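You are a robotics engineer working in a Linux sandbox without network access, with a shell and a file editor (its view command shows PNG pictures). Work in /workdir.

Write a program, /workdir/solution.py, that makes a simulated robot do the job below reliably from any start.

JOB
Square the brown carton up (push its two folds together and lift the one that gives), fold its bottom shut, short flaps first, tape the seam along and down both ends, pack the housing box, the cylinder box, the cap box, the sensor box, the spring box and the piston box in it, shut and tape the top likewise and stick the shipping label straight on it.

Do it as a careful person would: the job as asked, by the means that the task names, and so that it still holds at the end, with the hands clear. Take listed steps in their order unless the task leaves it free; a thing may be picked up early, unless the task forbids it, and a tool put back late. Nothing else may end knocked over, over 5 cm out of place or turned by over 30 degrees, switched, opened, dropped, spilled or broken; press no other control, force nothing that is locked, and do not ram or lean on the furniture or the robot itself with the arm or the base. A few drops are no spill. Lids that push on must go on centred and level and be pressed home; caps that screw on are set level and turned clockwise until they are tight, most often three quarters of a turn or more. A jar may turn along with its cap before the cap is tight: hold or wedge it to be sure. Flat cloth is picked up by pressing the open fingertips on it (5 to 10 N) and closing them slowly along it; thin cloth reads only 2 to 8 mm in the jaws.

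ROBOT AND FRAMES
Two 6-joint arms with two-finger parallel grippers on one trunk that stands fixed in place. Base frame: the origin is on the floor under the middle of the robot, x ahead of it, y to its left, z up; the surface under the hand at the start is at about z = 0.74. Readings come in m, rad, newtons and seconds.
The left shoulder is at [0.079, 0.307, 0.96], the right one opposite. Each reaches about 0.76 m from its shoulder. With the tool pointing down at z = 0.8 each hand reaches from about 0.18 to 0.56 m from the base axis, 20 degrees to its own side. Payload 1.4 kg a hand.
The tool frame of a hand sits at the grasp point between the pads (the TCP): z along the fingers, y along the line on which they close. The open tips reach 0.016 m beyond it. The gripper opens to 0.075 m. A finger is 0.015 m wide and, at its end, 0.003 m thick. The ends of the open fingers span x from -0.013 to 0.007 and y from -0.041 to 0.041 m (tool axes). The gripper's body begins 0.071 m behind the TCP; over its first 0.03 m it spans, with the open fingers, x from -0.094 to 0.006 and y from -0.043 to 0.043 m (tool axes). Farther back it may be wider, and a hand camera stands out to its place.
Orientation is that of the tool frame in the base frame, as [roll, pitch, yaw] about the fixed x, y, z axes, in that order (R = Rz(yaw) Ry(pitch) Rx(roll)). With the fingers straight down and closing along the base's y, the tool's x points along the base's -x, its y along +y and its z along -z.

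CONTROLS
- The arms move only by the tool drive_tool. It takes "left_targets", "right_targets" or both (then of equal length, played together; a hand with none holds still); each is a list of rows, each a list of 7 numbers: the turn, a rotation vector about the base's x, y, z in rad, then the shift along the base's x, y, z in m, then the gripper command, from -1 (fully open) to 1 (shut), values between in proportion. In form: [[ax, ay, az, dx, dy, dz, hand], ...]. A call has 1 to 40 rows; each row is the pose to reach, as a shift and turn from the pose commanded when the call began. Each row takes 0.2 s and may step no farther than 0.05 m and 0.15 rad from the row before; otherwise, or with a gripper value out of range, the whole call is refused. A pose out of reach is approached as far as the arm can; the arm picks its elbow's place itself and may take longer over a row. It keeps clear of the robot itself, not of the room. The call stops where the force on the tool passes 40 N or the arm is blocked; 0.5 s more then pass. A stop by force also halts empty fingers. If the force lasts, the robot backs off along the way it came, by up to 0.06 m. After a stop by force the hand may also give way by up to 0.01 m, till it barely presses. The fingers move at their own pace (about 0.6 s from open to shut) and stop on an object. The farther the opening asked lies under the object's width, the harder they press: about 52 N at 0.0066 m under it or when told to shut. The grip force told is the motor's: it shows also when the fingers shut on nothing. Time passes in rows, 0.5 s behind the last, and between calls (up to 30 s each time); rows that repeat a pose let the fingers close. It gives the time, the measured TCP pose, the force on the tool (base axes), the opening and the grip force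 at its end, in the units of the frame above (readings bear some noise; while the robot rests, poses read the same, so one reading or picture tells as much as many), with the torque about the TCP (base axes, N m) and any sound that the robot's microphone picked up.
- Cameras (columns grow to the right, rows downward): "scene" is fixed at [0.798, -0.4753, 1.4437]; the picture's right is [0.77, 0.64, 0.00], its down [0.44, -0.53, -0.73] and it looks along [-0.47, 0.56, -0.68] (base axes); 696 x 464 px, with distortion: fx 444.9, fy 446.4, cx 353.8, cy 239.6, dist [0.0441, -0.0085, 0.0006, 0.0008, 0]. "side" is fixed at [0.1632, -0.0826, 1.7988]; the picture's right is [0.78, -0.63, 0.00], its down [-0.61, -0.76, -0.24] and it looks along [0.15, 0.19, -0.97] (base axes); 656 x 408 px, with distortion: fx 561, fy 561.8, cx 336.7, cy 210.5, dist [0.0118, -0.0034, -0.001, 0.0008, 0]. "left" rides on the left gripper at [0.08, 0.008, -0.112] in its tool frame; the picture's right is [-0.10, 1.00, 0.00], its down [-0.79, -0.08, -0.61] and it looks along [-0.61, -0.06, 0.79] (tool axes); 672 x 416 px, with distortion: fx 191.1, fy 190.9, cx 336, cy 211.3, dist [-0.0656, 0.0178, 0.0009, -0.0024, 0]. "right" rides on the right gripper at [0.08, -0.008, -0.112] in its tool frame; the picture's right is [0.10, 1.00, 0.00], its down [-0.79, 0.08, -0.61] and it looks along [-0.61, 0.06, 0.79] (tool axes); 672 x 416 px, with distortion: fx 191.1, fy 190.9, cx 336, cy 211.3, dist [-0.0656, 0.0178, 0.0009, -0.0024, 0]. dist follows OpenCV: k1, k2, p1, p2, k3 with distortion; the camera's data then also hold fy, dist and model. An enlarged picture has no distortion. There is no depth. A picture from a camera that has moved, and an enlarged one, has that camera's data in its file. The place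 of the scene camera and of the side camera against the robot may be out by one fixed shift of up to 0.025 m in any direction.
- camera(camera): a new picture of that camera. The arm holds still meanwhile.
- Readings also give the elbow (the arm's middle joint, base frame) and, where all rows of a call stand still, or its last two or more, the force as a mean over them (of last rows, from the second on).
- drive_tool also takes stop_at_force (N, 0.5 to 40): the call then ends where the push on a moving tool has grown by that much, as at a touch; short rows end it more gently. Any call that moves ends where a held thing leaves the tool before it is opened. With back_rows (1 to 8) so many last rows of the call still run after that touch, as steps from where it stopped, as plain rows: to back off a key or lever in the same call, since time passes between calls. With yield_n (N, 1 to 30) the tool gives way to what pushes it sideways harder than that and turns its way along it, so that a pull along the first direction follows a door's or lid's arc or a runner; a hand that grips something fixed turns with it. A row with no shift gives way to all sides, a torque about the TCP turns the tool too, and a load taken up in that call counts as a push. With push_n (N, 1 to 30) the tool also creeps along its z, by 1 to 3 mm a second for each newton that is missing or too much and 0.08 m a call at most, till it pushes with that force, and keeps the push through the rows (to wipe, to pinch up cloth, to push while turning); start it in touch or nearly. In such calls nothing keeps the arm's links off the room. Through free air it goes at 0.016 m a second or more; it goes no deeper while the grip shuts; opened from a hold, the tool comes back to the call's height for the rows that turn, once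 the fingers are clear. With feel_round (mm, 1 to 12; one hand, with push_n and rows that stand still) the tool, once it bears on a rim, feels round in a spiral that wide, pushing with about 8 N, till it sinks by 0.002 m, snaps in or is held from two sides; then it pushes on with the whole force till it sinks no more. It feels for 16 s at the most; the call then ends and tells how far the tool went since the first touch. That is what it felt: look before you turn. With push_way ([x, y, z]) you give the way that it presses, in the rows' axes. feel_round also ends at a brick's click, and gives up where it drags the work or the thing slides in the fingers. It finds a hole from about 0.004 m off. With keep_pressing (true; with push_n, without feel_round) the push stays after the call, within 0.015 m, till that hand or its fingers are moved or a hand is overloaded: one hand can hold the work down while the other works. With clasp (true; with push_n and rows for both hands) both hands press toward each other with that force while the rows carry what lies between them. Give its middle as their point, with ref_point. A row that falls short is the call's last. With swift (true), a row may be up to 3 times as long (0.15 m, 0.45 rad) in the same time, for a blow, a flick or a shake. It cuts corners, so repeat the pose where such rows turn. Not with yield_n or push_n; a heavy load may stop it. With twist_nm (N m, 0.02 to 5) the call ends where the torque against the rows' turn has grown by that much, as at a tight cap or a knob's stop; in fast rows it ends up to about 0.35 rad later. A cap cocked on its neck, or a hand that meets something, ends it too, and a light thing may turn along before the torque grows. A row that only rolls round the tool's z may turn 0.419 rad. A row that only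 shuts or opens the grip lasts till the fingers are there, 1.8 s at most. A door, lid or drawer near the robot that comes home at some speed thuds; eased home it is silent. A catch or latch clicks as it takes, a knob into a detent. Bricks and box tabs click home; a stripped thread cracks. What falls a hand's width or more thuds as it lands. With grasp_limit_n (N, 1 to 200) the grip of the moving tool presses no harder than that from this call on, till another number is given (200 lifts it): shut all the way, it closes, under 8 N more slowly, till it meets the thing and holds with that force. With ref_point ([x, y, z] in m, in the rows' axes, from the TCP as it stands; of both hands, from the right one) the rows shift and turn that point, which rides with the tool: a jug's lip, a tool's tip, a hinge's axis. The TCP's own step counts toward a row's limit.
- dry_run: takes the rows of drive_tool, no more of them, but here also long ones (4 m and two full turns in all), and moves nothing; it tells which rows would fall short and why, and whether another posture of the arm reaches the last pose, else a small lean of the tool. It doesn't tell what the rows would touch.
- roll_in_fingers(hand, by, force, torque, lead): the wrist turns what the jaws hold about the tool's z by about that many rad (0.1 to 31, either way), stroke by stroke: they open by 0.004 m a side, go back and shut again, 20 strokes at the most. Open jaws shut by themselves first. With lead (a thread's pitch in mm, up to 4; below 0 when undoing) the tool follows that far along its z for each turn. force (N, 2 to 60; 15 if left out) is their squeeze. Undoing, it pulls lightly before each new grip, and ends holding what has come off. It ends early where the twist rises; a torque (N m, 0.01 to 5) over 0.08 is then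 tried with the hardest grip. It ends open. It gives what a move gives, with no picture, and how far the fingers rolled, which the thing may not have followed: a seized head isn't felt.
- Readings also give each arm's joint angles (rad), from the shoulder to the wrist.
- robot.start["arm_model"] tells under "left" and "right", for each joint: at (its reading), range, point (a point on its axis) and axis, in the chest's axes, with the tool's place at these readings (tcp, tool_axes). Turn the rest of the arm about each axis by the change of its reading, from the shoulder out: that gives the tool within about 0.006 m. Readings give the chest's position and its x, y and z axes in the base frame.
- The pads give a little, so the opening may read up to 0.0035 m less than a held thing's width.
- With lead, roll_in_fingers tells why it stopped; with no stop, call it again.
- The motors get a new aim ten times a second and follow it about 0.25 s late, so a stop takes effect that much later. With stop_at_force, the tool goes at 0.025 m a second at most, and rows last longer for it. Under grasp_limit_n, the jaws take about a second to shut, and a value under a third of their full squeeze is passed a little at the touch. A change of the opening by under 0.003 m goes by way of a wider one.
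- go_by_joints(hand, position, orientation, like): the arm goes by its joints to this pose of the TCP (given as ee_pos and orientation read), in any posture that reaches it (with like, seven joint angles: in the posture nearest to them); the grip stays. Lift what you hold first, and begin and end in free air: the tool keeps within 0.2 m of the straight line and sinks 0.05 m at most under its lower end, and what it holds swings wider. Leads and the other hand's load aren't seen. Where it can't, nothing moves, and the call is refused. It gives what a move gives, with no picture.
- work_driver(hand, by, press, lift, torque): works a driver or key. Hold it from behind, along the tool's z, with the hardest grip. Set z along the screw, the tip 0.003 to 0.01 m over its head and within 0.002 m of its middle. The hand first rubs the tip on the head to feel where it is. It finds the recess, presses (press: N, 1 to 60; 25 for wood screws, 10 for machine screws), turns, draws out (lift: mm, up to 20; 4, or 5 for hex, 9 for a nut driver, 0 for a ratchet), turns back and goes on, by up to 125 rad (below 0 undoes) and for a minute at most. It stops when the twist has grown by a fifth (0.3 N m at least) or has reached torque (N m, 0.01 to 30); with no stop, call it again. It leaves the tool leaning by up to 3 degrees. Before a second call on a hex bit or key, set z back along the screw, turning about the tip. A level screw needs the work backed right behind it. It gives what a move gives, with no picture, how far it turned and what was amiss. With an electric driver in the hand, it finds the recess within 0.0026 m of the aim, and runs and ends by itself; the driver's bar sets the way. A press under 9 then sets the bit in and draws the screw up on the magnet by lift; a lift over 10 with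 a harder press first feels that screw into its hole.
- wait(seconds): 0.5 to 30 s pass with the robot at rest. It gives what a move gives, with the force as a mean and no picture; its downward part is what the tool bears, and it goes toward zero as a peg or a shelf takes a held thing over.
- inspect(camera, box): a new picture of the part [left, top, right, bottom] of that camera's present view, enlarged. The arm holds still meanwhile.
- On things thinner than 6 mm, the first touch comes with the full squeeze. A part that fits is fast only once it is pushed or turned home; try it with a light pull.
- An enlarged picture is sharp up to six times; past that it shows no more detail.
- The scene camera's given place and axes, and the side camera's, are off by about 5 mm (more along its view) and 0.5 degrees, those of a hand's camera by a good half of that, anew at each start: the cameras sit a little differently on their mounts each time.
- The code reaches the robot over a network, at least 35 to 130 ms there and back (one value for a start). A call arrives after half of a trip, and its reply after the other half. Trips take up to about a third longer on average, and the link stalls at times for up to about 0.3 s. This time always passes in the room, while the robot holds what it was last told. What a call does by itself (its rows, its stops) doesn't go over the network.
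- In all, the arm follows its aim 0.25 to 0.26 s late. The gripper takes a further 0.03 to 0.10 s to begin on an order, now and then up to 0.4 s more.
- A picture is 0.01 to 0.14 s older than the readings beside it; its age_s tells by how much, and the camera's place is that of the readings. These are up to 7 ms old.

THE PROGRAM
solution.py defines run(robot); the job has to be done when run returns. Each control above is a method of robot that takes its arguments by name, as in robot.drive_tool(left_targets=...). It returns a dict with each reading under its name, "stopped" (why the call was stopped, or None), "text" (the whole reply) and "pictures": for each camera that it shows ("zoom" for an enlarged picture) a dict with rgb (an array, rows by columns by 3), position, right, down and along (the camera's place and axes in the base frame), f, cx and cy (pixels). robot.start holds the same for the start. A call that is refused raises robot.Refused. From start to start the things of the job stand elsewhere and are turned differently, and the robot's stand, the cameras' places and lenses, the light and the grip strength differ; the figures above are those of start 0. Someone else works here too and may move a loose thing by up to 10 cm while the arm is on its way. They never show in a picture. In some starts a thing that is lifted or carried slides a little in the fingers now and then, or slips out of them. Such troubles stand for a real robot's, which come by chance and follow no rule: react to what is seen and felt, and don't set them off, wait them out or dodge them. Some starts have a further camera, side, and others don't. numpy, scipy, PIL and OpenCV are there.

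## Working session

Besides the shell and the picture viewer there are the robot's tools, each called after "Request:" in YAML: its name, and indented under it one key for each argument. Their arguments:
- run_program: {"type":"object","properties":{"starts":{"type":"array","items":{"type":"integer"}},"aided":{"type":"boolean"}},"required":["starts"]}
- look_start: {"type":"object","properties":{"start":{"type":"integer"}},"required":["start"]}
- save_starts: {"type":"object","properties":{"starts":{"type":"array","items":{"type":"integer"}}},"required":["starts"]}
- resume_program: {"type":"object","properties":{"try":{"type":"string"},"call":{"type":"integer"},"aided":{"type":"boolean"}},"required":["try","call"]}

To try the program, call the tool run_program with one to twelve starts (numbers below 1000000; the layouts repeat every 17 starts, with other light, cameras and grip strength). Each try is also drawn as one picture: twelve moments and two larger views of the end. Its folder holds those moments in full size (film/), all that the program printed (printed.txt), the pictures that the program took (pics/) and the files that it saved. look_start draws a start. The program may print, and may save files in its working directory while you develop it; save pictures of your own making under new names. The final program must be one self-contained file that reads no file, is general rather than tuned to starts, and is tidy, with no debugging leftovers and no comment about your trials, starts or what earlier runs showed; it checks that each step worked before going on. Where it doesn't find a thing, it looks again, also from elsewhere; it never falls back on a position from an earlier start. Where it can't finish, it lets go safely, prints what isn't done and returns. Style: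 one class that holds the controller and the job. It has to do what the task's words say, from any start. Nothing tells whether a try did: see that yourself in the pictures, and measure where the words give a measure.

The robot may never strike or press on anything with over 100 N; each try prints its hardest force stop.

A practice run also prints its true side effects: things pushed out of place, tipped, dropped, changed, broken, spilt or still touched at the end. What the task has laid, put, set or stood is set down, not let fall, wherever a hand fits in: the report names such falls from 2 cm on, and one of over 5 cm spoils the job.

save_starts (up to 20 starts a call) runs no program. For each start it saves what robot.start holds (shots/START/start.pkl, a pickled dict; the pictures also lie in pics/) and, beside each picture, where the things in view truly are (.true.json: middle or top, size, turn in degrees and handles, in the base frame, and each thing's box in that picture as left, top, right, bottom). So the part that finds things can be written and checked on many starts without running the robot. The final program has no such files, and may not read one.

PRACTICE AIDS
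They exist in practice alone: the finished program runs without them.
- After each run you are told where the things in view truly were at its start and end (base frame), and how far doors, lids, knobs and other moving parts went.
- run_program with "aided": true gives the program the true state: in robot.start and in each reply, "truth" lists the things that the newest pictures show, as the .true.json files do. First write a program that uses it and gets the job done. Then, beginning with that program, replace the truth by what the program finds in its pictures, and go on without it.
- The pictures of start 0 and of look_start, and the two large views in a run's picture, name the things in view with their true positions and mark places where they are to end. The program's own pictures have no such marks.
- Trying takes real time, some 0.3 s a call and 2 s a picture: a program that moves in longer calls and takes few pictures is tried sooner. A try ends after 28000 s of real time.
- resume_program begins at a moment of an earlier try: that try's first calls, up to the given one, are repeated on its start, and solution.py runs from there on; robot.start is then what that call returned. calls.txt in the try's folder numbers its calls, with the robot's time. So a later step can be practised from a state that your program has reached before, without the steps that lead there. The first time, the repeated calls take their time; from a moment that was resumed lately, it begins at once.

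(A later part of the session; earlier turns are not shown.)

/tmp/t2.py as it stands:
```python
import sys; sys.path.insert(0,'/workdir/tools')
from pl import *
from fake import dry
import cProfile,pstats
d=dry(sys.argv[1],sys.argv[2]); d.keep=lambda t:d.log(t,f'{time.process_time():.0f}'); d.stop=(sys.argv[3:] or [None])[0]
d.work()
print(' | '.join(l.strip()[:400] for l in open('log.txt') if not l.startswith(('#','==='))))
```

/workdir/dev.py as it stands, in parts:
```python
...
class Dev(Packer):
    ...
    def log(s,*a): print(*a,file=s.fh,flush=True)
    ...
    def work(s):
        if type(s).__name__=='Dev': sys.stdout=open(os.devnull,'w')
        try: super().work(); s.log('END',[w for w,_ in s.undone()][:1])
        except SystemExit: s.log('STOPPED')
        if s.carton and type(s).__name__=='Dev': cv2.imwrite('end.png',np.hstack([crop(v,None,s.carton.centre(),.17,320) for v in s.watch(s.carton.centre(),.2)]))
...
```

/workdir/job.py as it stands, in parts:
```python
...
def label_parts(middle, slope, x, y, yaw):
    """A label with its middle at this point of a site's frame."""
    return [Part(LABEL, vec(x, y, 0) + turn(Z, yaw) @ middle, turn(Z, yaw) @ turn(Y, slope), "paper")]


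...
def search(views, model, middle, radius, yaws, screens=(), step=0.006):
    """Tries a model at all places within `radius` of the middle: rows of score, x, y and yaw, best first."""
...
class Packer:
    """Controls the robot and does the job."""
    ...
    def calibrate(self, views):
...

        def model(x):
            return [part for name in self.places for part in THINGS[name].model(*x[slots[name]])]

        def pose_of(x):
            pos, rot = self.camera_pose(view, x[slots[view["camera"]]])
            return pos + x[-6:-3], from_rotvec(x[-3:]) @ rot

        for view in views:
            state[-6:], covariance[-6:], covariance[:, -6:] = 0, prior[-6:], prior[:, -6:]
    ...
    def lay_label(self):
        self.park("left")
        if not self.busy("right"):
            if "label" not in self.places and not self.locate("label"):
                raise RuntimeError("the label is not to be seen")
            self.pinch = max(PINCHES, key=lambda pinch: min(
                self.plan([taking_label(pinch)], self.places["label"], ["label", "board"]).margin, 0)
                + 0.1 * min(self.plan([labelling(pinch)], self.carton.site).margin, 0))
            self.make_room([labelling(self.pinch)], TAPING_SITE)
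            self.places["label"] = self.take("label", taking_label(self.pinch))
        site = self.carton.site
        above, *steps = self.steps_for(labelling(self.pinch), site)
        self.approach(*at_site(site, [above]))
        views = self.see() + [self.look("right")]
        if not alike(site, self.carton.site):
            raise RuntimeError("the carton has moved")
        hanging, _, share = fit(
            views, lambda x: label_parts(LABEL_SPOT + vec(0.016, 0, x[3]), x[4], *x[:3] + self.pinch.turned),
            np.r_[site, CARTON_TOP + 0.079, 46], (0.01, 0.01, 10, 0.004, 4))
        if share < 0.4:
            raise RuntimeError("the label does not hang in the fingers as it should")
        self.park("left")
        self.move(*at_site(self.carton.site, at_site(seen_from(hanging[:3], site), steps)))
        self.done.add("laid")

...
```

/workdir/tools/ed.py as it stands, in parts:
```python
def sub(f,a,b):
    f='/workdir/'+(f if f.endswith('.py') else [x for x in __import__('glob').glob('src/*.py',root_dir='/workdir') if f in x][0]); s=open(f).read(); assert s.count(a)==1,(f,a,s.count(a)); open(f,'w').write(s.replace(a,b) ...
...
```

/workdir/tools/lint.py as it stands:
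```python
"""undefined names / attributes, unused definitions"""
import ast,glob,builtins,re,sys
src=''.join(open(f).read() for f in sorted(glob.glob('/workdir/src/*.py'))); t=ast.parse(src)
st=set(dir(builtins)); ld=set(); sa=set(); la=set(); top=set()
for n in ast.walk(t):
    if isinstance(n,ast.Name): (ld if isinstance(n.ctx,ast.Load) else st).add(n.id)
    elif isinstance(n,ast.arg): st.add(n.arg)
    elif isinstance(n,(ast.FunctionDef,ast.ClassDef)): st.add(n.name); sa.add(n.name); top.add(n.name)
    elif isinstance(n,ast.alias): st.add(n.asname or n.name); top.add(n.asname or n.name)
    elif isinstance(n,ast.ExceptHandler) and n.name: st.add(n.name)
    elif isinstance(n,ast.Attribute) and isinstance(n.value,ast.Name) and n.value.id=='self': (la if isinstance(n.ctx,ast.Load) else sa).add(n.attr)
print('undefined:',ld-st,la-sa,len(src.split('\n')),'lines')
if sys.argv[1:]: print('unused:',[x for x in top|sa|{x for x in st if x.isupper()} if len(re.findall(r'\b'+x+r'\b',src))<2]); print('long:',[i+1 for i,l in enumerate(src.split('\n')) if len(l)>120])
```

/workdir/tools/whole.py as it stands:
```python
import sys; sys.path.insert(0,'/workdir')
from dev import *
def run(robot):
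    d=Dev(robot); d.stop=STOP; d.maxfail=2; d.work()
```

```bash
cd /workdir; cat dev.py; cat /tmp/whole.py; cat /tmp/a9.py; cat tools/res.sh
```

```text
"""dev wrapper: builds job from src/, logs calls, compares with truth, saves state for resume"""
import sys,os,glob,pickle,json,time,traceback,copy
os.environ.setdefault('OMP_NUM_THREADS','1'); os.environ.setdefault('OPENBLAS_NUM_THREADS','1')
SRC=''.join(open(_f).read() for _f in sorted(glob.glob(os.environ.get('SRCDIR','/workdir/src')+'/*.py'))); open('job.py','w').write(SRC); exec(compile(SRC,os.path.abspath('job.py'),'exec'))
def f3(v,n=3): return ('['+' '.join(f'{x:.{n}f}' for x in v)+']').replace('-0 ','0 ').replace('-0]','0]')
Load.__new__.__defaults__=(None,200)
def qn(r): return getattr(r.steps,'__qualname__','gun')
def restore(s,res):
    s.lost_at=ZERO; s.raised=0.; s.unsure=set(); s.done={'survey'}; s.outcomes=(); s.fetched=None; s.__dict__.update(pickle.load(open(res,'rb'))); s.__dict__.setdefault('gun_place',s.places.get('gun'))
    s.aims={h:a if a.load.centre is not None else a._replace(load=NO_LOAD) for h,a in s.aims.items()}
class Dev(Packer):
    def __init__(s,robot,res=None):
        s.fh=open('log.txt','w'); s.rec=open('rec.pkl','wb'); s.n=0; s.truth={}; s.seen={}; s.t0=time.time(); s.npic=0
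        if res:
            restore(s,res); s.robot=robot
        else:
            super().__init__(robot); s.note('start',{},robot.start)
    def log(s,*a): print(*a,file=s.fh,flush=True)
    def keep(s,tag):
        pickle.dump({k:v for k,v in s.__dict__.items() if k not in('robot','fh','rec','t0','npic','V','chunk','after','roller','stop','maxfail','nfail')},open(f'state_{tag}.pkl','wb'))
        s.log(f'=== {tag} call {s.n} t={s.readings["time_s"]:.0f} real={time.time()-s.t0:.0f} cpu={time.process_time():.0f}')
    def note(s,control,a,r):
        pickle.dump((s.n,control,a,{**r,'pictures':{k:{**p,'rgb':cv2.imencode('.png',p['rgb'])[1]} for k,p in (r.get('pictures') or {}).items() if control in('start','camera','inspect')}}),s.rec); s.rec.flush()
        o=[]
        if control not in('camera','inspect'): s.fresh=set()
        for t in r.get('truth') or []:
            k=t['name']; s.truth[k]=t; s.fresh.add(k)
            if 'now' in t:
                a=''.join(w[0] if w!='back' else 'k' for w in k.split()[2:]); b=t['now']
                if a not in('kw','rw') and abs(s.seen.get(a,0)-b)>1.5: o.append(f'{a}={b:.0f}'); s.seen[a]=b
            elif 'centre' in t and 'hose' not in k:
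                a=k.split()[-1] if 'box' not in k else k.split()[0]; b=np.r_[np.array(t['centre'])*1e3,t['yaw'],t['tilt']]
                if k in s.seen and np.abs(s.seen[k]-b).max()>2.5: o.append(a+f3(b,0)); s.seen[k]=b
                s.seen.setdefault(k,b)
        if any(x.startswith('carton') for x in o): o=[x for x in o if not x.startswith(tuple(BOXES))]
        return ' '.join(o)
    def call(s,control,**a):
        r=super().call(control,**a); s.n+=1; s.extra=s.note(control,a,r)
        ex=[l[:160] for l in r['text'].split('\n') if l and not l.startswith(('stops so far','left_','right_','chest','time_s','left joints allow','right joints allow','taken','hardest press','head pan'))]
        if ex and control=='drive_tool': s.extra+=' !! '+' | '.join(ex)
        if control!='drive_tool' and s.extra: s.log(f'#{s.n}',s.extra)
        return r
    chunk=40
    def drive(s,steps):
        n=len(next(iter(steps.values()))); k=40 if any(f.name=='travel' for f in traceback.extract_stack()) else s.chunk if s.n<getattr(s,'chunk_till',1e9) else 40
        for i in range(0,n,k): s.drive1({h:P[i:i+k] for h,P in steps.items()})
    after=None
    def drive1(s,steps):
        try: super().drive(steps)
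        finally:
            fr=[f for f in traceback.extract_stack() if f.filename.endswith('job.py') and f.name not in('move','travel','drive','settle')] or traceback.extract_stack()[-3:-2]
            o=f'#{s.n} {fr[-1].name[:7]}'
            for h,P in steps.items():
                p,R=s.true_pose(h); a=P[-1]; F=np.array(s.readings[h+'_force']); e=(p+R@a.at-a.pos-a.rot@a.at)*1e3
                o+=f' {h[0].upper()}'+(f'e{f3(e,0)}' if abs(e).max()>3 else '')+(f'F{f3(F,0)}' if abs(F).max()>4 else '')
                if s.readings[h+'_grip_force']>3 and s.opening(h)>.0002: o+=f" op{s.opening(h)*1e3:.1f}"
            if s.after==s.roller: s.roller(' '.join(re.findall('heard: (.*)',s.extra)))
            elif not(fr[-1].name in('survey','park','approach') and not s.extra):
                s.log(o,s.extra)
                if s.after: s.after()
    def fit_carton(s,views,carton,widely):
        c,sh=super().fit_carton(views,carton,widely); o=f'   fit{len(views)}{"W"*widely} {sh:.2f} {f3(c.site*[1e3,1e3,1],0)} c{c.corner:.0f} {f3(c.upper,0)}'
        t=s.true_carton()
        if t: o+=' err'+f3(np.r_[(c.centre()-t[0]-s.gauge)*1e3,wrap(c.site[2]-t[1],180)],0)
        if sh>.45: s.log(o)
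        s.npic+=1; cv2.imwrite(f'fit{s.n}_{s.npic}.jpg',np.hstack([crop(v,c.parts(),c.centre(),.24,360) for v in views])); return c,sh
    def true_carton(s):
        W={k:s.truth['brown carton'+k] for k in('',' back wall',' left wall',' right wall') if 'brown carton'+k in s.fresh}
        for a,b in(('',' back wall'),(' left wall',' right wall')):
            if a in W and b in W: p,q=np.array(W[a]['centre']),np.array(W[b]['centre']); return (p+q)/2,(azimuth(q-p) if a else W[a]['yaw'])
    def plan(s,recipes,site,*a,**k):
        t=time.time(); p=super().plan(recipes,site,*a,**k)
        if (p.margin<.006 or k.get('roaming')) and 'spy' not in qn(recipes[0]): s.log(f'   plan {" ".join(qn(r)[:7] for r in recipes)} m{p.margin*1e3:.0f}',f3(p.site*[1e3,1e3,1],0) if k.get('roaming') else '',f'{time.time()-t:.0f}s')
        return p
    def stages(s,*names):
        for n in names:
            try: getattr(s,n.split('-')[0])(*n.split('-')[1:]) if isinstance(n,str) else n()
            except Exception as e:
                s.log('FAIL',n,repr(e) if isinstance(e,RuntimeError) else repr(e)+' '.join(f'{f.name}:{f.lineno}' for f in traceback.extract_tb(e.__traceback__))); s.keep('fail'); s.carton and s.watch(s.carton.centre(),.25); return False
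            if n=='survey': s.compare()
            s.keep(n if isinstance(n,str) else n.__name__)
        return True
    gauge=np.zeros(3); nstage=0; stop=None
    def attempt(s,action):
        n='-'.join([action.func.__name__,*action.args]) if isinstance(action,partial) else action.__name__
        if n==s.stop: raise SystemExit
        def act():
            try: action()
            except Exception as e:
                s.log('FAIL',n,repr(e)[:200],' '.join(f'{f.name}:{f.lineno}' for f in traceback.extract_tb(e.__traceback__)[1:5 if isinstance(e,RuntimeError) else 20])); s.nfail=getattr(s,'nfail',0)+1; s.keep(f'fail{s.n}')
                if s.nfail>s.maxfail: s.carton and s.watch(s.carton.centre(),.25); raise SystemExit
                raise
        ok=super().attempt(act)
        if ok and n=='survey': s.compare()
        if ok: s.keep(n+(str(s.n) if n=='recover' or os.path.exists(f'state_{n}.pkl') else ''))
        return ok
    maxfail=3
    def work(s):
        if type(s).__name__=='Dev': sys.stdout=open(os.devnull,'w')
        try: super().work(); s.log('END',[w for w,_ in s.undone()][:1])
        except SystemExit: s.log('STOPPED')
        if s.carton and type(s).__name__=='Dev': cv2.imwrite('end.png',np.hstack([crop(v,None,s.carton.centre(),.17,320) for v in s.watch(s.carton.centre(),.2)]))
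    def tape_profile(s,views):
        p=super().tape_profile(views); s.log('   tape',f3(p[[0,1,2,3,8,13,18,23,24,25,26]]*100,0),f'min{np.nanmin(p)*100:.0f}'); cv2.imwrite(f'tape{s.n}.png',unroll(s,views)); return p
    def true_grasp(s,hand,parts,grasp):
        g=super().true_grasp(hand,parts,grasp); s.log('   grasp',f3((g[0]-grasp[0])*1e3,0),f3(np.degrees(to_rotvec(g[1]@grasp[1].T)),0)); return g
    def fingertip(s,h):
        p=super().fingertip(h)
        if traceback.extract_stack()[-2].name=='square_up': s.log(f'   touch {h} {(p[2]-TABLE)*1e3:.1f}')
        return p
    def gun_grasp(s): s.grasp=super().gun_grasp(); return s.grasp
    def roller(s,x=''):
        a=s.aims['right']; p,R=s.true_pose('right'); g=getattr(s,'grasp',GUN_GRASP); G=R@g[1].T; C=turn(Z,-s.carton.site[2]); top=s.carton.centre()+FACE*Z
        o=f"#{s.n} {x} tilt{np.degrees(np.arctan2(-G[2,0],(C@G)[0,0])):.0f} ax{f3(np.degrees(C@G[:,2])[::2],0)} aim{f3(C@(a.pos+a.rot@a.at-top)*1e3,0)} is{f3(C@(p+R@a.at-top)*1e3,0)}"
        if 'red tape gun' in s.fresh: o+=' true-est'+f3(C@(s.truth['red tape gun']['centre']+s.gauge-p+G@g[0])*1e3,0)
        s.log(o)
    def compare(s):
        t=s.truth.get('brown carton back wall')
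        if t: s.gauge=np.r_[(s.places['carton']+.075*heading(s.places['carton'][2])-t['centre'])[:2],0]
        o=''
        for n,p in s.places.items():
            t=s.truth.get({'carton':'brown carton','gun':'red tape gun','label':'shipping label','board':'order board'}.get(n,n+' box'))
            if t:
                c=np.array(t['centre'])+(.075*heading(t['yaw']) if n=='carton' else 0)
                o+=f' {n[:3]}'+f3(np.r_[(p[:2]-c[:2])*1e3,wrap(p[2]-t['yaw']-(90 if n=='label' else 0),360 if n in('gun','label') else 180)],0)
        s.log('err',o)
def paint(v,parts,dim=True):
    im=np.ascontiguousarray((v['rgb']*((.7+.3*v['free'][...,None]) if dim else 1))[...,::-1].astype(np.uint8))
    if parts:
        o=outline(v,parts)
        for p,i in zip(o.pixel,o.inner): cv2.circle(im,tuple(np.round(p).astype(int).tolist()),1,(255,0,255) if i else (0,0,255),-1)
    return im
def records(run):
    f=open(run+'/rec.pkl','rb')
    while True:
        try: n,c,a,r=pickle.load(f)
        except EOFError: return
        for p in r['pictures'].values(): p['rgb']=cv2.imdecode(p['rgb'],1)
        yield n,c,a,r
class Replay:
    Refused=ValueError
    def __init__(s,run): s.it=records(run); s.start=next(s.it)[3]
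    def __getattr__(s,k):
        def f(**a):
            n,c,_,r=next(s.it); assert c==k,(n,c,k); return r
        return f
def crop(v,parts,p,r,size=260):
    c=project(v,p)[0]; k=size/2/(r*v['focal'][0]/max(.05,(p-v['pose'][0])@v['pose'][1][:,2]))
    im=cv2.warpAffine(np.ascontiguousarray((v['rgb']*(.8+.2*v['free'][...,None]))[...,::-1]),np.array([[k,0,size/2-k*c[0]],[0,k,size/2-k*c[1]]]),(size,size),flags=cv2.INTER_CUBIC).clip(0,255).astype(np.uint8)
    if parts:
        o=outline(v,parts)
        for q,i in zip((o.pixel-c)*k+size/2,o.inner): cv2.circle(im,tuple(np.round(q).astype(int).tolist()),1,(255,255,0) if i else (255,0,255),-1)
    return im
def roll(d,x,z,tilt,along=0,up=0,y=-.003,**how):
    a=holding(GUN_LOAD,d.grasp,vec(x,y,d.carton.centre()[2]+FACE+z),turn(Y,tilt)@turn(X,90),ROLLER,vec(along,0,up))
    d.move(*at_site(d.carton.site,[Step(right=a,**{'pace':.006,**how})]))
def shot(d,p,r,cams=('scene','side'),size=300):
    p=d.carton.centre()+turn(Z,d.carton.site[2])@vec(*p)
    vs=[v for v in d.watch(p,r) if v['camera'] in cams]+[d.look(h) for h in HANDS if h in cams]
    d.V=getattr(d,'V',[])+[np.vstack([(255*(crop(v,None,p,r,size)/255)**.75).astype(np.uint8) for v in vs])]; cv2.imwrite('/workdir/v/a.png',np.hstack(d.V))
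def unroll(d,views,c=None):
    """the seam's band, unrolled: left wall, top, right wall; best view of each"""
    c=c or d.carton; o=[]; R=turn(Z,c.site[2]); top=c.centre()+FACE*Z
    vv=np.arange(.06,-.06,-.001)[:,None,None]*Y
    for n,P in((-X,-END*X+np.arange(-.09,0,.001)[:,None]*Z),(Z,np.arange(-END,END,.001)[:,None]*X),(X,END*X-np.arange(0,.09,.001)[:,None]*Z)):
        Q=top+(P+vv)@R.T; m=Q.mean((0,1))
        v=max(views,key=lambda v:sample(v['free'],project(v,Q)).mean()**3*min(v['focal'][0],900)*((v['pose'][0]-m)@R@n)/np.linalg.norm(v['pose'][0]-m)**2)
        im=sample(v['rgb'],project(v,Q)); im=(im*150/np.median(im[...,0])).clip(0,255); im[:4,::10]=255; o+=[im,0*im[:,:2]]
    return np.hstack(o)[...,::-1].astype(np.uint8)
def tips(d):
    def f(x=''):
        C=turn(Z,-d.carton.site[2]); o=f'#{d.n}'; O=vec(*d.carton.site[:2],TABLE)
        for h in HANDS:
            a=d.aims[h]; p,R=d.true_pose(h); o+=f' {h[0].upper()}{f3(C@(p+R@a.at-O)*1e3,0)}z{(a.pos+a.rot@a.at-O)[2]*1e3:.0f} F{f3((C@d.readings[h+"_force"])[::2],0)}'
        t=d.truth['brown carton']; w=[d.truth['brown carton '+k+' wall']['now'] for k in('left','right') if 'brown carton '+k+' wall' in d.fresh]
        d.log(o,f"c{f3(C@(t['centre']+d.gauge-O)*1e3,0)} y{wrap(t['yaw']-d.carton.site[2]):.0f} t{t['tilt']:.0f} w{f3(w[:1],1)}")
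    d.roller=d.after=f
def walls(d):
    def f(x=''):
        T=d.truth; o=f'#{d.n}'
        c={k:np.array(T['brown carton'+k]['centre'])+d.gauge for k in('',' back wall',' left wall',' right wall')}
        up=unit(c[' back wall']-c['']); u=unit(c[' right wall']-c[' left wall']); ax=unit(cross(up,u)); n=cross(ax,up)
        for h in HANDS:
            a=d.aims[h]; p,R=d.true_pose(h); q=p+R@a.at-c[f' {h} wall']
            o+=f' {h[0].upper()}{f3(np.array([q@n,q@ax,q@up])*1e3,0)} F{f3(turn(Z,-d.carton.site[2])@d.readings[h+"_force"],0)}'
        d.log(o,f"z{(c[''][2]+c[' back wall'][2])/2*1e3:.0f} t{np.degrees(np.arcsin(-ax[2])):.0f} c{np.degrees(np.arccos(up@u)):.0f}",sum('brown carton'+k in d.fresh for k in c))
    d.roller=d.after=f
def _span(s):
    v=Packer.span(s); C=turn(Z,-s.carton.site[2]); O=vec(*s.carton.site[:2],TABLE)
    s.log(f'   span{v*1e3:.0f}',*[f3(C@(p+R@CORNER-O)*1e3,1) for p,R in map(s.true_pose,HANDS)]); return v
Dev.span=_span
def true_roller(T):
    """roller centre relative to the true top centre of the carton, and the gun's true tilt"""
    g=T['red tape gun']; c=np.array(g['centre']); h=np.array(g['handles'][0])-c
    f,b=(np.array(T['brown carton'+k]['centre']) for k in('',' back wall')); psi=wrap(T['brown carton']['yaw']+50,180)-50; C=turn(Z,-psi); h=C@h
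    tilt=np.degrees(np.arctan2(h[2],-h[0]))+HANDLE_OFF
    return C@(c-(f+b)/2)-FACE*Z+turn(Y,tilt)@turn(X,90)@ROLLER,tilt
HANDLE_OFF=10.5
import sys; sys.path.insert(0,'/workdir')
from dev import *
def run(robot):
    d=Dev(robot); d.stop=STOP; d.maxfail=2
    m=re.search(r'start(\d+)',os.getcwd()+' '+os.path.realpath('.'))
    if m and int(m.group(1)) in NOSIDE: d.cameras.pop('side',0); d.errors.pop('side',0); d.log('no side')
    d.work()
import sys; sys.path.insert(0,'/workdir/tools')
from views import *
I=[]
for run,tag in (('097_start128','fail392'),('097_start143','lay_label'),('097_start130','lay_label'),('097_start119','lay_label')):
    L=open(f'/workdir/runs/{run}/log.txt').read().split('\n'); i=next(k for k,l in enumerate(L) if 'lay_lab' in l); n=max(int(l.split()[0][1:]) for l in L[:i] if l.startswith('#') and 'approac' in l)
    d,vs=V(run,tag,range(n+1,n+3+('128' not in run))); site=d.carton.site
    m=lambda x: label_parts(LABEL_SPOT + vec(0.016, 0, x[3]), x[4], *x[:3] + d.pinch.turned)
    g=np.r_[site, CARTON_TOP + 0.079, 46]; x,_,sh=fit(vs,m,g, (0.01, 0.01, 10, 0.004, 4)); print(run,d.pinch[:2],f3(x-g),sh,[round(fit([v],m,x,[1e-4]*5)[2],2) for v in vs])
    I+=[crop(v,m(x),m(x)[0].pos,.11,300) for v in (vs[0],vs[-1])]
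cv2.imwrite('/workdir/v/a.png',np.vstack([np.hstack(I[:4]),np.hstack(I[4:])]))
# res.sh RUN STATE STOP [maxfail] [chunk]
(cat /tmp/res.py; echo "STATE='$1/state_$2.pkl'; STOP='$3'; MAXF=${4:-0}; CHUNK=${5:-40}") > /workdir/solution.py; grep "=== $2 " /workdir/runs/$1/log.txt
```

```bash
cd /workdir; grep -n "^def \|^class \|^[A-Z_, ]* = " src/c_vision.py | head -80; sed -n '/^def fit/,/^def [a-z]*/p' src/c_vision.py; grep -n "def labelling" -A42 src/e_moves.py; grep -n "def watching" -A22 src/e_moves.py
```

```text
8:def prism(corners, low, high):
21:def block(x0, x1, y0, y1, z0, z1):
25:def disc(x, y, radius, low, high):
29:LENGTH, WIDTH, FLAP, CARD = 0.22, 0.15, 0.075, 0.0035
30:SHORT_HINGE, LONG_HINGE = 0.042, 0.0455
31:END = LENGTH / 2 + CARD
32:FLANK = WIDTH / 2 + CARD
33:RIM = LONG_HINGE + FLAP
34:FACE = LONG_HINGE + CARD / 2
35:WALLS = [block(-half, half, 0, CARD, -hinge, hinge)
37:FLAPS = [block(-half + 0.003, half - 0.003, -CARD / 2, CARD / 2, 0, FLAP) for half in (WIDTH / 2, LENGTH / 2)]
40:def carton_parts(centre, axes, corner=90, upper=(0, 0, 0, 0), lower=(0, 0, 0, 0)):
57:class Carton(NamedTuple):
76:def flat_carton(x, y, yaw):
82:def flat_parts(x, y, yaw):
86:BOARD_TOP = TABLE + 0.008
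87:BOXES = {"housing": ("red", vec(0.088, 0.046, 0.030)), "cylinder": ("green", vec(0.088, 0.046, 0.034)),
90:FALLEN = {f"{name} on {side}": (colour, size[order]) for name, (colour, size) in BOXES.items()
92:BLOCKS = {**BOXES, **FALLEN}
93:BOX_SHAPES = {name: block(-size[0] / 2, size[0] / 2, -size[1] / 2, size[1] / 2, 0, size[2])
95:BOARD_SIZE = vec(0.27, 0.24)
96:BOARD = block(*np.outer(BOARD_SIZE, (-0.5, 0.5)).flat, 0, BOARD_TOP - TABLE)
100:def box_parts(name, x, y, yaw):
104:def board_parts(x, y, yaw):
109:ROLLER, ROLLER_RADIUS = vec(0.142, -0.049, 0), 0.011
110:GUN = [(block(-0.15, -0.025, -0.0275, -0.0075, -0.015, 0.015), "red"),
116:GUN_STANCES = {"gun": (0, 0), "gun on roller": (90, 6), "gun on hub": (180, 0), "gun on roll": (270, 22)}
119:def resting_gun(stance, tipped=0):
126:def gun_parts(stance, x, y, yaw):
132:LABEL_LENGTH, LABEL_WIDTH, FEEDER_HEIGHT = 0.114, 0.076, 0.075
133:LABEL = block(-LABEL_LENGTH / 2, LABEL_LENGTH / 2, -LABEL_WIDTH / 2, LABEL_WIDTH / 2, -0.0002, 0.0002)
134:FEEDER = block(-0.034, 0.084, -0.06, 0.06, -FEEDER_HEIGHT, -0.001)
137:def label_parts(middle, slope, x, y, yaw):
142:def feeder_parts(x, y, yaw):
150:THINGS = {"carton": Thing(flat_parts, "card", 0.24, 0.01, 1, range(-180, 0, 6)),
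157:SOUGHT = [name for name in THINGS if " on " not in name]
163:HUES = {"card": (-56, 16, 0.17, 9), "tape": (-58, 13, 0.52, 9), "red": (-3, 22, 0.33, 9),
166:TABLE_TONE = vec(-0.21, -0.07, 0)
171:def ramp(value, edge, width):
175:def likeness(view, colour):
194:def project(view, points, pose=None):
208:def rays(view, pixels):
218:def sample(image, pixels):
226:def first_hits(origin, ways, parts):
240:def outline(view, parts, screens=(), spacing=0.008):
281:def on_parts(parts, owner, local):
287:def match(view, parts, edges, reach):
316:def sightings(view, parts, reach, screens=(), spacing=0.008):
323:def misses(view, parts, edges, pose=None):
329:def fit(views, model, guess, spread, reaches=(0.02, 0.012, 0.007, 0.004), screens=(), pose_of=None):
364:def cover(view, parts, others, middle):
374:def inner_edges(view, parts, screens):
382:def search(views, model, middle, radius, yaws, screens=(), step=0.006):
403:CELL = 0.01
404:FLOOR = np.stack(np.meshgrid(np.arange(-0.3, 1.0, CELL), np.arange(-0.9, 0.9, CELL), indexing="ij"), -1)
407:def from_above(view, image, height):
412:def on_floor(grid, points):
416:def mosaic(views, colour, height):
422:def patches(cover, width, region, count):
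433:def best_views(views, point, radius, count):
443:def footprint(parts, margin=0.0):
453:def depth_within(cells):
458:def colour_cast(view, tone):
def fit(views, model, guess, spread, reaches=(0.02, 0.012, 0.007, 0.004), screens=(), pose_of=None):
    """Fits the numbers of a model, and by `pose_of` those of the camera, to the edges in the views.

    `spread` gives the guess's standard deviations, or its covariance. Returns the numbers, their
    covariance and the share of the outline that was found where the model puts it.
    """
    guess, spread = np.array(guess, float), np.array(spread, float)
    covariance = np.diag(spread ** 2) if spread.ndim == 1 else spread
    whiten = np.linalg.inv(np.linalg.cholesky(covariance))
    steps = 0.01 * np.sqrt(np.diag(covariance))

    def gaps(x):
        parts = model(x)
        return np.concatenate([misses(view, parts, edges, pose_of and pose_of(x))
                               for view, (edges, _) in zip(views, seen)])

    def residuals(x):
        return np.r_[gaps(x) / noise, whiten @ (x - guess)]

    x = guess
    for reach in reaches:
        for view in views if pose_of else ():
            view["pose"] = pose_of(x)
        seen = [sightings(view, model(x), reach, screens) for view in views]
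        inner = np.concatenate([edges.inner for edges, _ in seen])
        blur = np.concatenate([1 / edges.scale for edges, _ in seen])
        noise = np.hypot(reach / 3, blur) * np.where(inner, 2, 1)
        x = least_squares(residuals, x, steps, 1, np.r_[np.full(len(noise), 0.7), np.full(len(x), np.inf)])
    now = residuals(x)
    good = np.abs(gaps(x)) < np.hypot(0.002, blur)
    slopes = np.column_stack([residuals(x + step) - now for step in np.diag(steps)]) / steps
    slopes = slopes[np.r_[good, np.ones(len(x), bool)]]
    return x, np.linalg.inv(slopes.T @ slopes), np.sum(good & ~inner) / (sum(n for _, n in seen) + 4)


def cover(view, parts, others, middle):
505:def labelling(pinch):
506-    """Lays the label on a long flap, its hanging end first, and draws the fingers out from under it."""
507-    at = partial(on_label, LABEL_SPOT + CARTON_TOP * Z, pinch)
508-    return Recipe(lambda: at_site(pinch.turned, [
509-        Step(right=at(-0.03, 0.11, load=label_load(pinch))), Step(right=at(-0.03, 0.085), pace=0.01, exact=True),
510-        *(Step(right=at(0.1 * cos(angle) - 0.1, 0.1 * sin(angle)), pace=0.005) for angle in (45, 30, 18, 6)),
511-        Step(right=at(0, 0.008, 0.012), hold=3), Step(right=at(0.028, 0.007, 0.012), pace=0.003),
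512-        Step(right=at(0.04, 0.06, 0.012))]), [])
513-
514-
515-def dabbing():
516-    """The fingertips press the label down spot by spot, in the frame of its place."""
517-    def steps(along):
518-        def at(x, opening, up, force=0):
519-            return touching(vec(x, 0, CARTON_TOP + up), leaning(along, 0, -X), opening, -force * Z)
520-
521-        return [Step(right=at(-0.045, 0.054, 0.06)), *(
522-            step for opening, way in ((0.054, 1), (0.018, -1)) for x in np.linspace(-0.046, 0.046, 6)[::way]
523-            for step in (Step(right=at(x, opening, 0.008)), Step(right=at(x, opening, 0, 8), pace=0.008, hold=2),
524-                         Step(right=at(x, opening, 0.008), pace=0.012, hold=1))), Step(right=at(-0.045, 0.018, 0.06))]
525-
526-    return Recipe(steps, [(-25, 0, 25)])
527-
528-
9:def watching(height, yaw, hands):
10-    """Each hand turns its camera to the end of the carton on its own side."""
11-    def steps(*choice):
12-        aims = {}
13-        for hand, (around, above, distance, roll) in zip(hands, np.reshape(choice, (-1, 4))):
14-            back = SIDE[hand] * cos(above) * heading(around) + sin(above) * Z
15-            rot = frame(-back, x=Z) @ turn(Z, -SIDE[hand] * roll) @ turn(Y, 10)
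16-            aims[hand] = touching(height * Z + distance * back, rot, WIDE, at=EYE)
17-        return [Step(**aims)]
18-
19-    return Recipe(steps, [choice for hand in hands for choice in (
20-        (-120, np.clip(-90 - 20 * SIDE[hand] - yaw, -55, 55), 120), (25, 42, 55), (0.3, 0.38, 0.48), (-20, 70, 120))])
21-
22-
23-def carrying(take, give, shift, friction=0.0):
24-    """Takes hold as one recipe says, goes to another site and lets go as another says, backwards."""
25-    def steps(*choice):
26-        first, last = take.steps(*choice), give.steps(*choice)
27-        way = first[-1:]
28-        for share in np.linspace(0, 1, 4 + int(abs(shift[2]) / 15))[1:]:
29-            aims = {hand: blend(aim, getattr(last[-1], hand), share) for hand, aim in aims_of(first[-1]).items()}
30-            for hand, aim in aims_of(*at_site(share * shift, [Step(**aims)])).items():
31-                aims[hand] = aim._replace(force=aim.force + friction * unit(aim.pos - getattr(way[-1], hand).pos))
```

```bash
cd /workdir; cat > /tmp/e.py <<'E'
import sys; sys.path.insert(0,'/workdir/tools')
from ed import *
sub('h_carton','''        hanging, _, share = fit(
            views, lambda x: label_parts(LABEL_SPOT + vec(0.016, 0, x[3]), x[4], *x[:3] + self.pinch.turned),
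            np.r_[site, CARTON_TOP + 0.079, 46], (0.01, 0.01, 10, 0.004, 4))
        if share < 0.4:
            raise''','''
        def model(x):
            return label_parts(LABEL_SPOT + vec(0.016, 0, x[3]), x[4], *x[:3] + self.pinch.turned)

        doubt = (0.01, 0.01, 10, 0.004, 4)
        hanging = fit(views, model, np.r_[site, CARTON_TOP + 0.079, 46], doubt)[0]
        if max(fit([view], model, hanging, doubt, [0.004])[2] for view in views) < 0.4:
            raise''')
E
cat tools/ed.py; python3 /tmp/e.py; python3 tools/lint.py x; cd /tmp/w; time python3 /tmp/t2.py 085_start73 survey 2>&1 | tail -8
```

```text
def sub(f,a,b):
    f='/workdir/'+(f if f.endswith('.py') else [x for x in __import__('glob').glob('src/*.py',root_dir='/workdir') if f in x][0]); s=open(f).read(); assert s.count(a)==1,(f,a,s.count(a)); open(f,'w').write(s.replace(a,b))
def cut(f,a,b,new=''):
    """replace from a up to (not including) b; b=None: to the end"""
    f='/workdir/'+(f if f.endswith('.py') else [x for x in __import__('glob').glob('src/*.py',root_dir='/workdir') if f in x][0]); s=open(f).read(); assert s.count(a)==1,(f,a,s.count(a)); i=s.index(a); j=s.index(b,i+1) if b else len(s); open(f,'w').write(s[:i]+new+s[j:]); return s[i:j]
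undefined: set() {'site', 'lying', 'upper', 'corner', 'lower'} 2276 lines
unused: ['__init__']
long: []
Trouble: the carton did not open
touch left -21.7 | touch right -17.9 | FAIL square_up RuntimeError('the carton did not open') square_up:1952 | fail50 3 | recover55 3 | plan tucking pinchin danglin m12 [417 64 -85] 5s | stand_up 8 | plan tucking pinchin towing. m12 [414 62 -85] 4s | tuck_bottom 14 | plan shuttin taping. rolling rolling towing. m7 [411 -103 -48] 27s | seal-bottom 52 | lay_down 54 | turn_upright 55 | plan stowing stowing stowing stowing stowing stowing towing. m15 [410 0 -40] 0s | plan taking_ m-5  0s | pack-housing 56 | pack-cylinder 56 | pack-cap 57 | pack-sensor 57 | pack-spring 58 | pack-piston 58 | plan tucking towing. m12 [369 34 -84] 3s | tuck_top 62 | plan shuttin taping. labelli towing. m5 [431 -69 -41] 44s | plan taping. m6  3s | plan taping. m6  3s | seal-top 118 | plan labelli m-0  0s | plan taking_ m-24  0s | lay_label 118 | press_label 119 | park-left-right 119 | END []
real	1m59.137s
user	1m58.898s
sys	0m0.138s
```

```bash
cd /workdir; cp -r src /tmp/src_100; cat > /tmp/whole2.py <<'E'
import sys; sys.path.insert(0,'/workdir')
from dev import *
def run(robot):
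    d=Dev(robot); d.stop=STOP; d.maxfail=6
    m=int(re.search(r'start(\d+)',os.getcwd()+' '+os.path.realpath('.')).group(1))
    if m in NOSIDE: d.cameras.pop('side',0); d.errors.pop('side',0); d.log('no side')
    if m in FINE:
        def move(s,*steps):
            fine=traceback.extract_stack()[-2].name=='tape' and len(steps)>3
            if fine: s.chunk=3; s.after=s.roller
            try: Packer.move(s,*steps)
            finally:
                if fine: s.chunk=40; s.after=None
        Dev.move=move
    d.work()
E
(cat /tmp/whole2.py; echo "STOP=None; NOSIDE=(145,135); FINE=(133,)") > solution.py; grep -n "def taping" -A48 src/e_moves.py
```

```text
367:def taping(centre, grasp=GUN_GRASP):
368-    """Rolls tape up the right end, along the seam and down the left end, and cuts it off.
369-
370-    The left hand holds the flaps till the tape does, and then backs the carton from beside the seam.
371-    """
372-    def steps(hold_x, hold_along, skew, back_x, back_y, back_along, back_away, back_yaw):
373-        def roll(x, z, tilt, along=0, up=0, **how):
374-            rot = turn(Z, skew * np.interp(tilt, (62, 88), (1, 0))) @ turn(Y, tilt) @ turn(X, 90)
375-            aim = holding(GUN_LOAD, grasp, vec(x, 0.003, centre + FACE + z), rot, ROLLER, vec(along, 0, up))
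376-            return Step(right=aim, **{"pace": 0.006, **how})
377-
378-        def back(y, along=0):
379-            return touching(vec(back_x, y, centre + FACE + 0.002), leaning(back_along, back_away, heading(back_yaw)),
380-                            0, vec(along, 0, -15))
381-
382-        hold, out, radius = holding_down(centre, hold_x, hold_along, 18), END + ROLLER_RADIUS, ROLLER_RADIUS
383-        beside, behind = back(0.058), back(back_y)
384-        return [roll(out + 0.03, 0.03, 80, left=shifted(hold, 0.04 * Z)), Step(hold, pace=0.01),
385-                roll(out + 0.018, -0.052, 88, pace=0.02, exact=True),
386-                roll(out, -0.052, 88, -7, hold=2, left=hold._replace(force=hold.force + 2.5 * X)),
387-                roll(out, -0.017, 88, -6.5, 0.5, exact=True),
388-                roll(out, -0.008, 88, -1.2, 0.5, left=hold), roll(out - 0.003, 0.017, 88, -1, 0.5),
389-                roll(END - 0.007, radius + 0.01, 88, -0.5, hold=1), roll(END - 0.012, radius, 88, -0.5, -7),
390-                roll(0.035, radius, 78, -0.5, -10, exact=True),
391-                Step(shifted(hold, ZERO), pace=0.01), Step(shifted(hold, vec(-0.02, 0.02, 0.04), opening=0)),
392-                Step(shifted(beside, 0.03 * Z)), Step(beside, pace=0.01),
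393-                roll(-0.04, radius, 60, -0.5, -10), roll(0.025 - END, radius, 47, -0.5, -10),
394-                *(Step(aim, pace=0.015) for aim in (shifted(beside, 0.015 * Z), shifted(behind, 0.015 * Z), behind)),
395-                roll(0.004 - END, radius, 44, 0, -3.5), roll(-out - 0.003, 0.004, 43, 0, -0.5),
396-                roll(-out - 0.005, -0.015, 42), roll(-out, -0.012, 41, 3, -0.5, exact=True),
397-                roll(-out, -0.012, 40, 8, -0.5, left=back(back_y, -3), exact=True),
398-                roll(-out, -0.055, 40, 8, -0.5), roll(-out, -0.054, 62, 4, -1),
399-                roll(-out - 0.025, -0.05, 62, left=behind), roll(-out - 0.025, 0.05, 62, pace=0.015),
400-                Step(shifted(behind, 0.04 * Z), pace=0.015)]
401-
402-    return Recipe(steps, HOLD_CHOICES + [(-6, 0, 6), (-0.05, -0.01, 0.03), (0, 0.008, 0.022), (-10, 15, 45),
403-                                         (-56, -44, -20), (120, 180, 240)])
404-
405-
406-# Where each box goes in the carton: its middle, what it stands on, the grasp's place along it and the tool's lean.
407-Slot = namedtuple("Slot", "x y above grasp along")
408-SLOTS = {"housing": Slot(0.055, 0.03, 0, -0.037, 8), "cylinder": Slot(0.055, -0.03, 0, -0.037, 8),
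409-         "cap": Slot(-0.036, -0.03, 0, 0.035, 0), "sensor": Slot(-0.032, 0.03, 0, 0.031, 0),
410-         "spring": Slot(0.004, -0.03, 0.036, 0.005, 4), "piston": Slot(0.004, 0.03, 0.03, 0.005, 4)}
411-CARTON_FLOOR = TABLE + 0.008
412-PACKING_SITE = vec(0.41, 0.0, -40)
413-
414-
415-def box_load(name):
```

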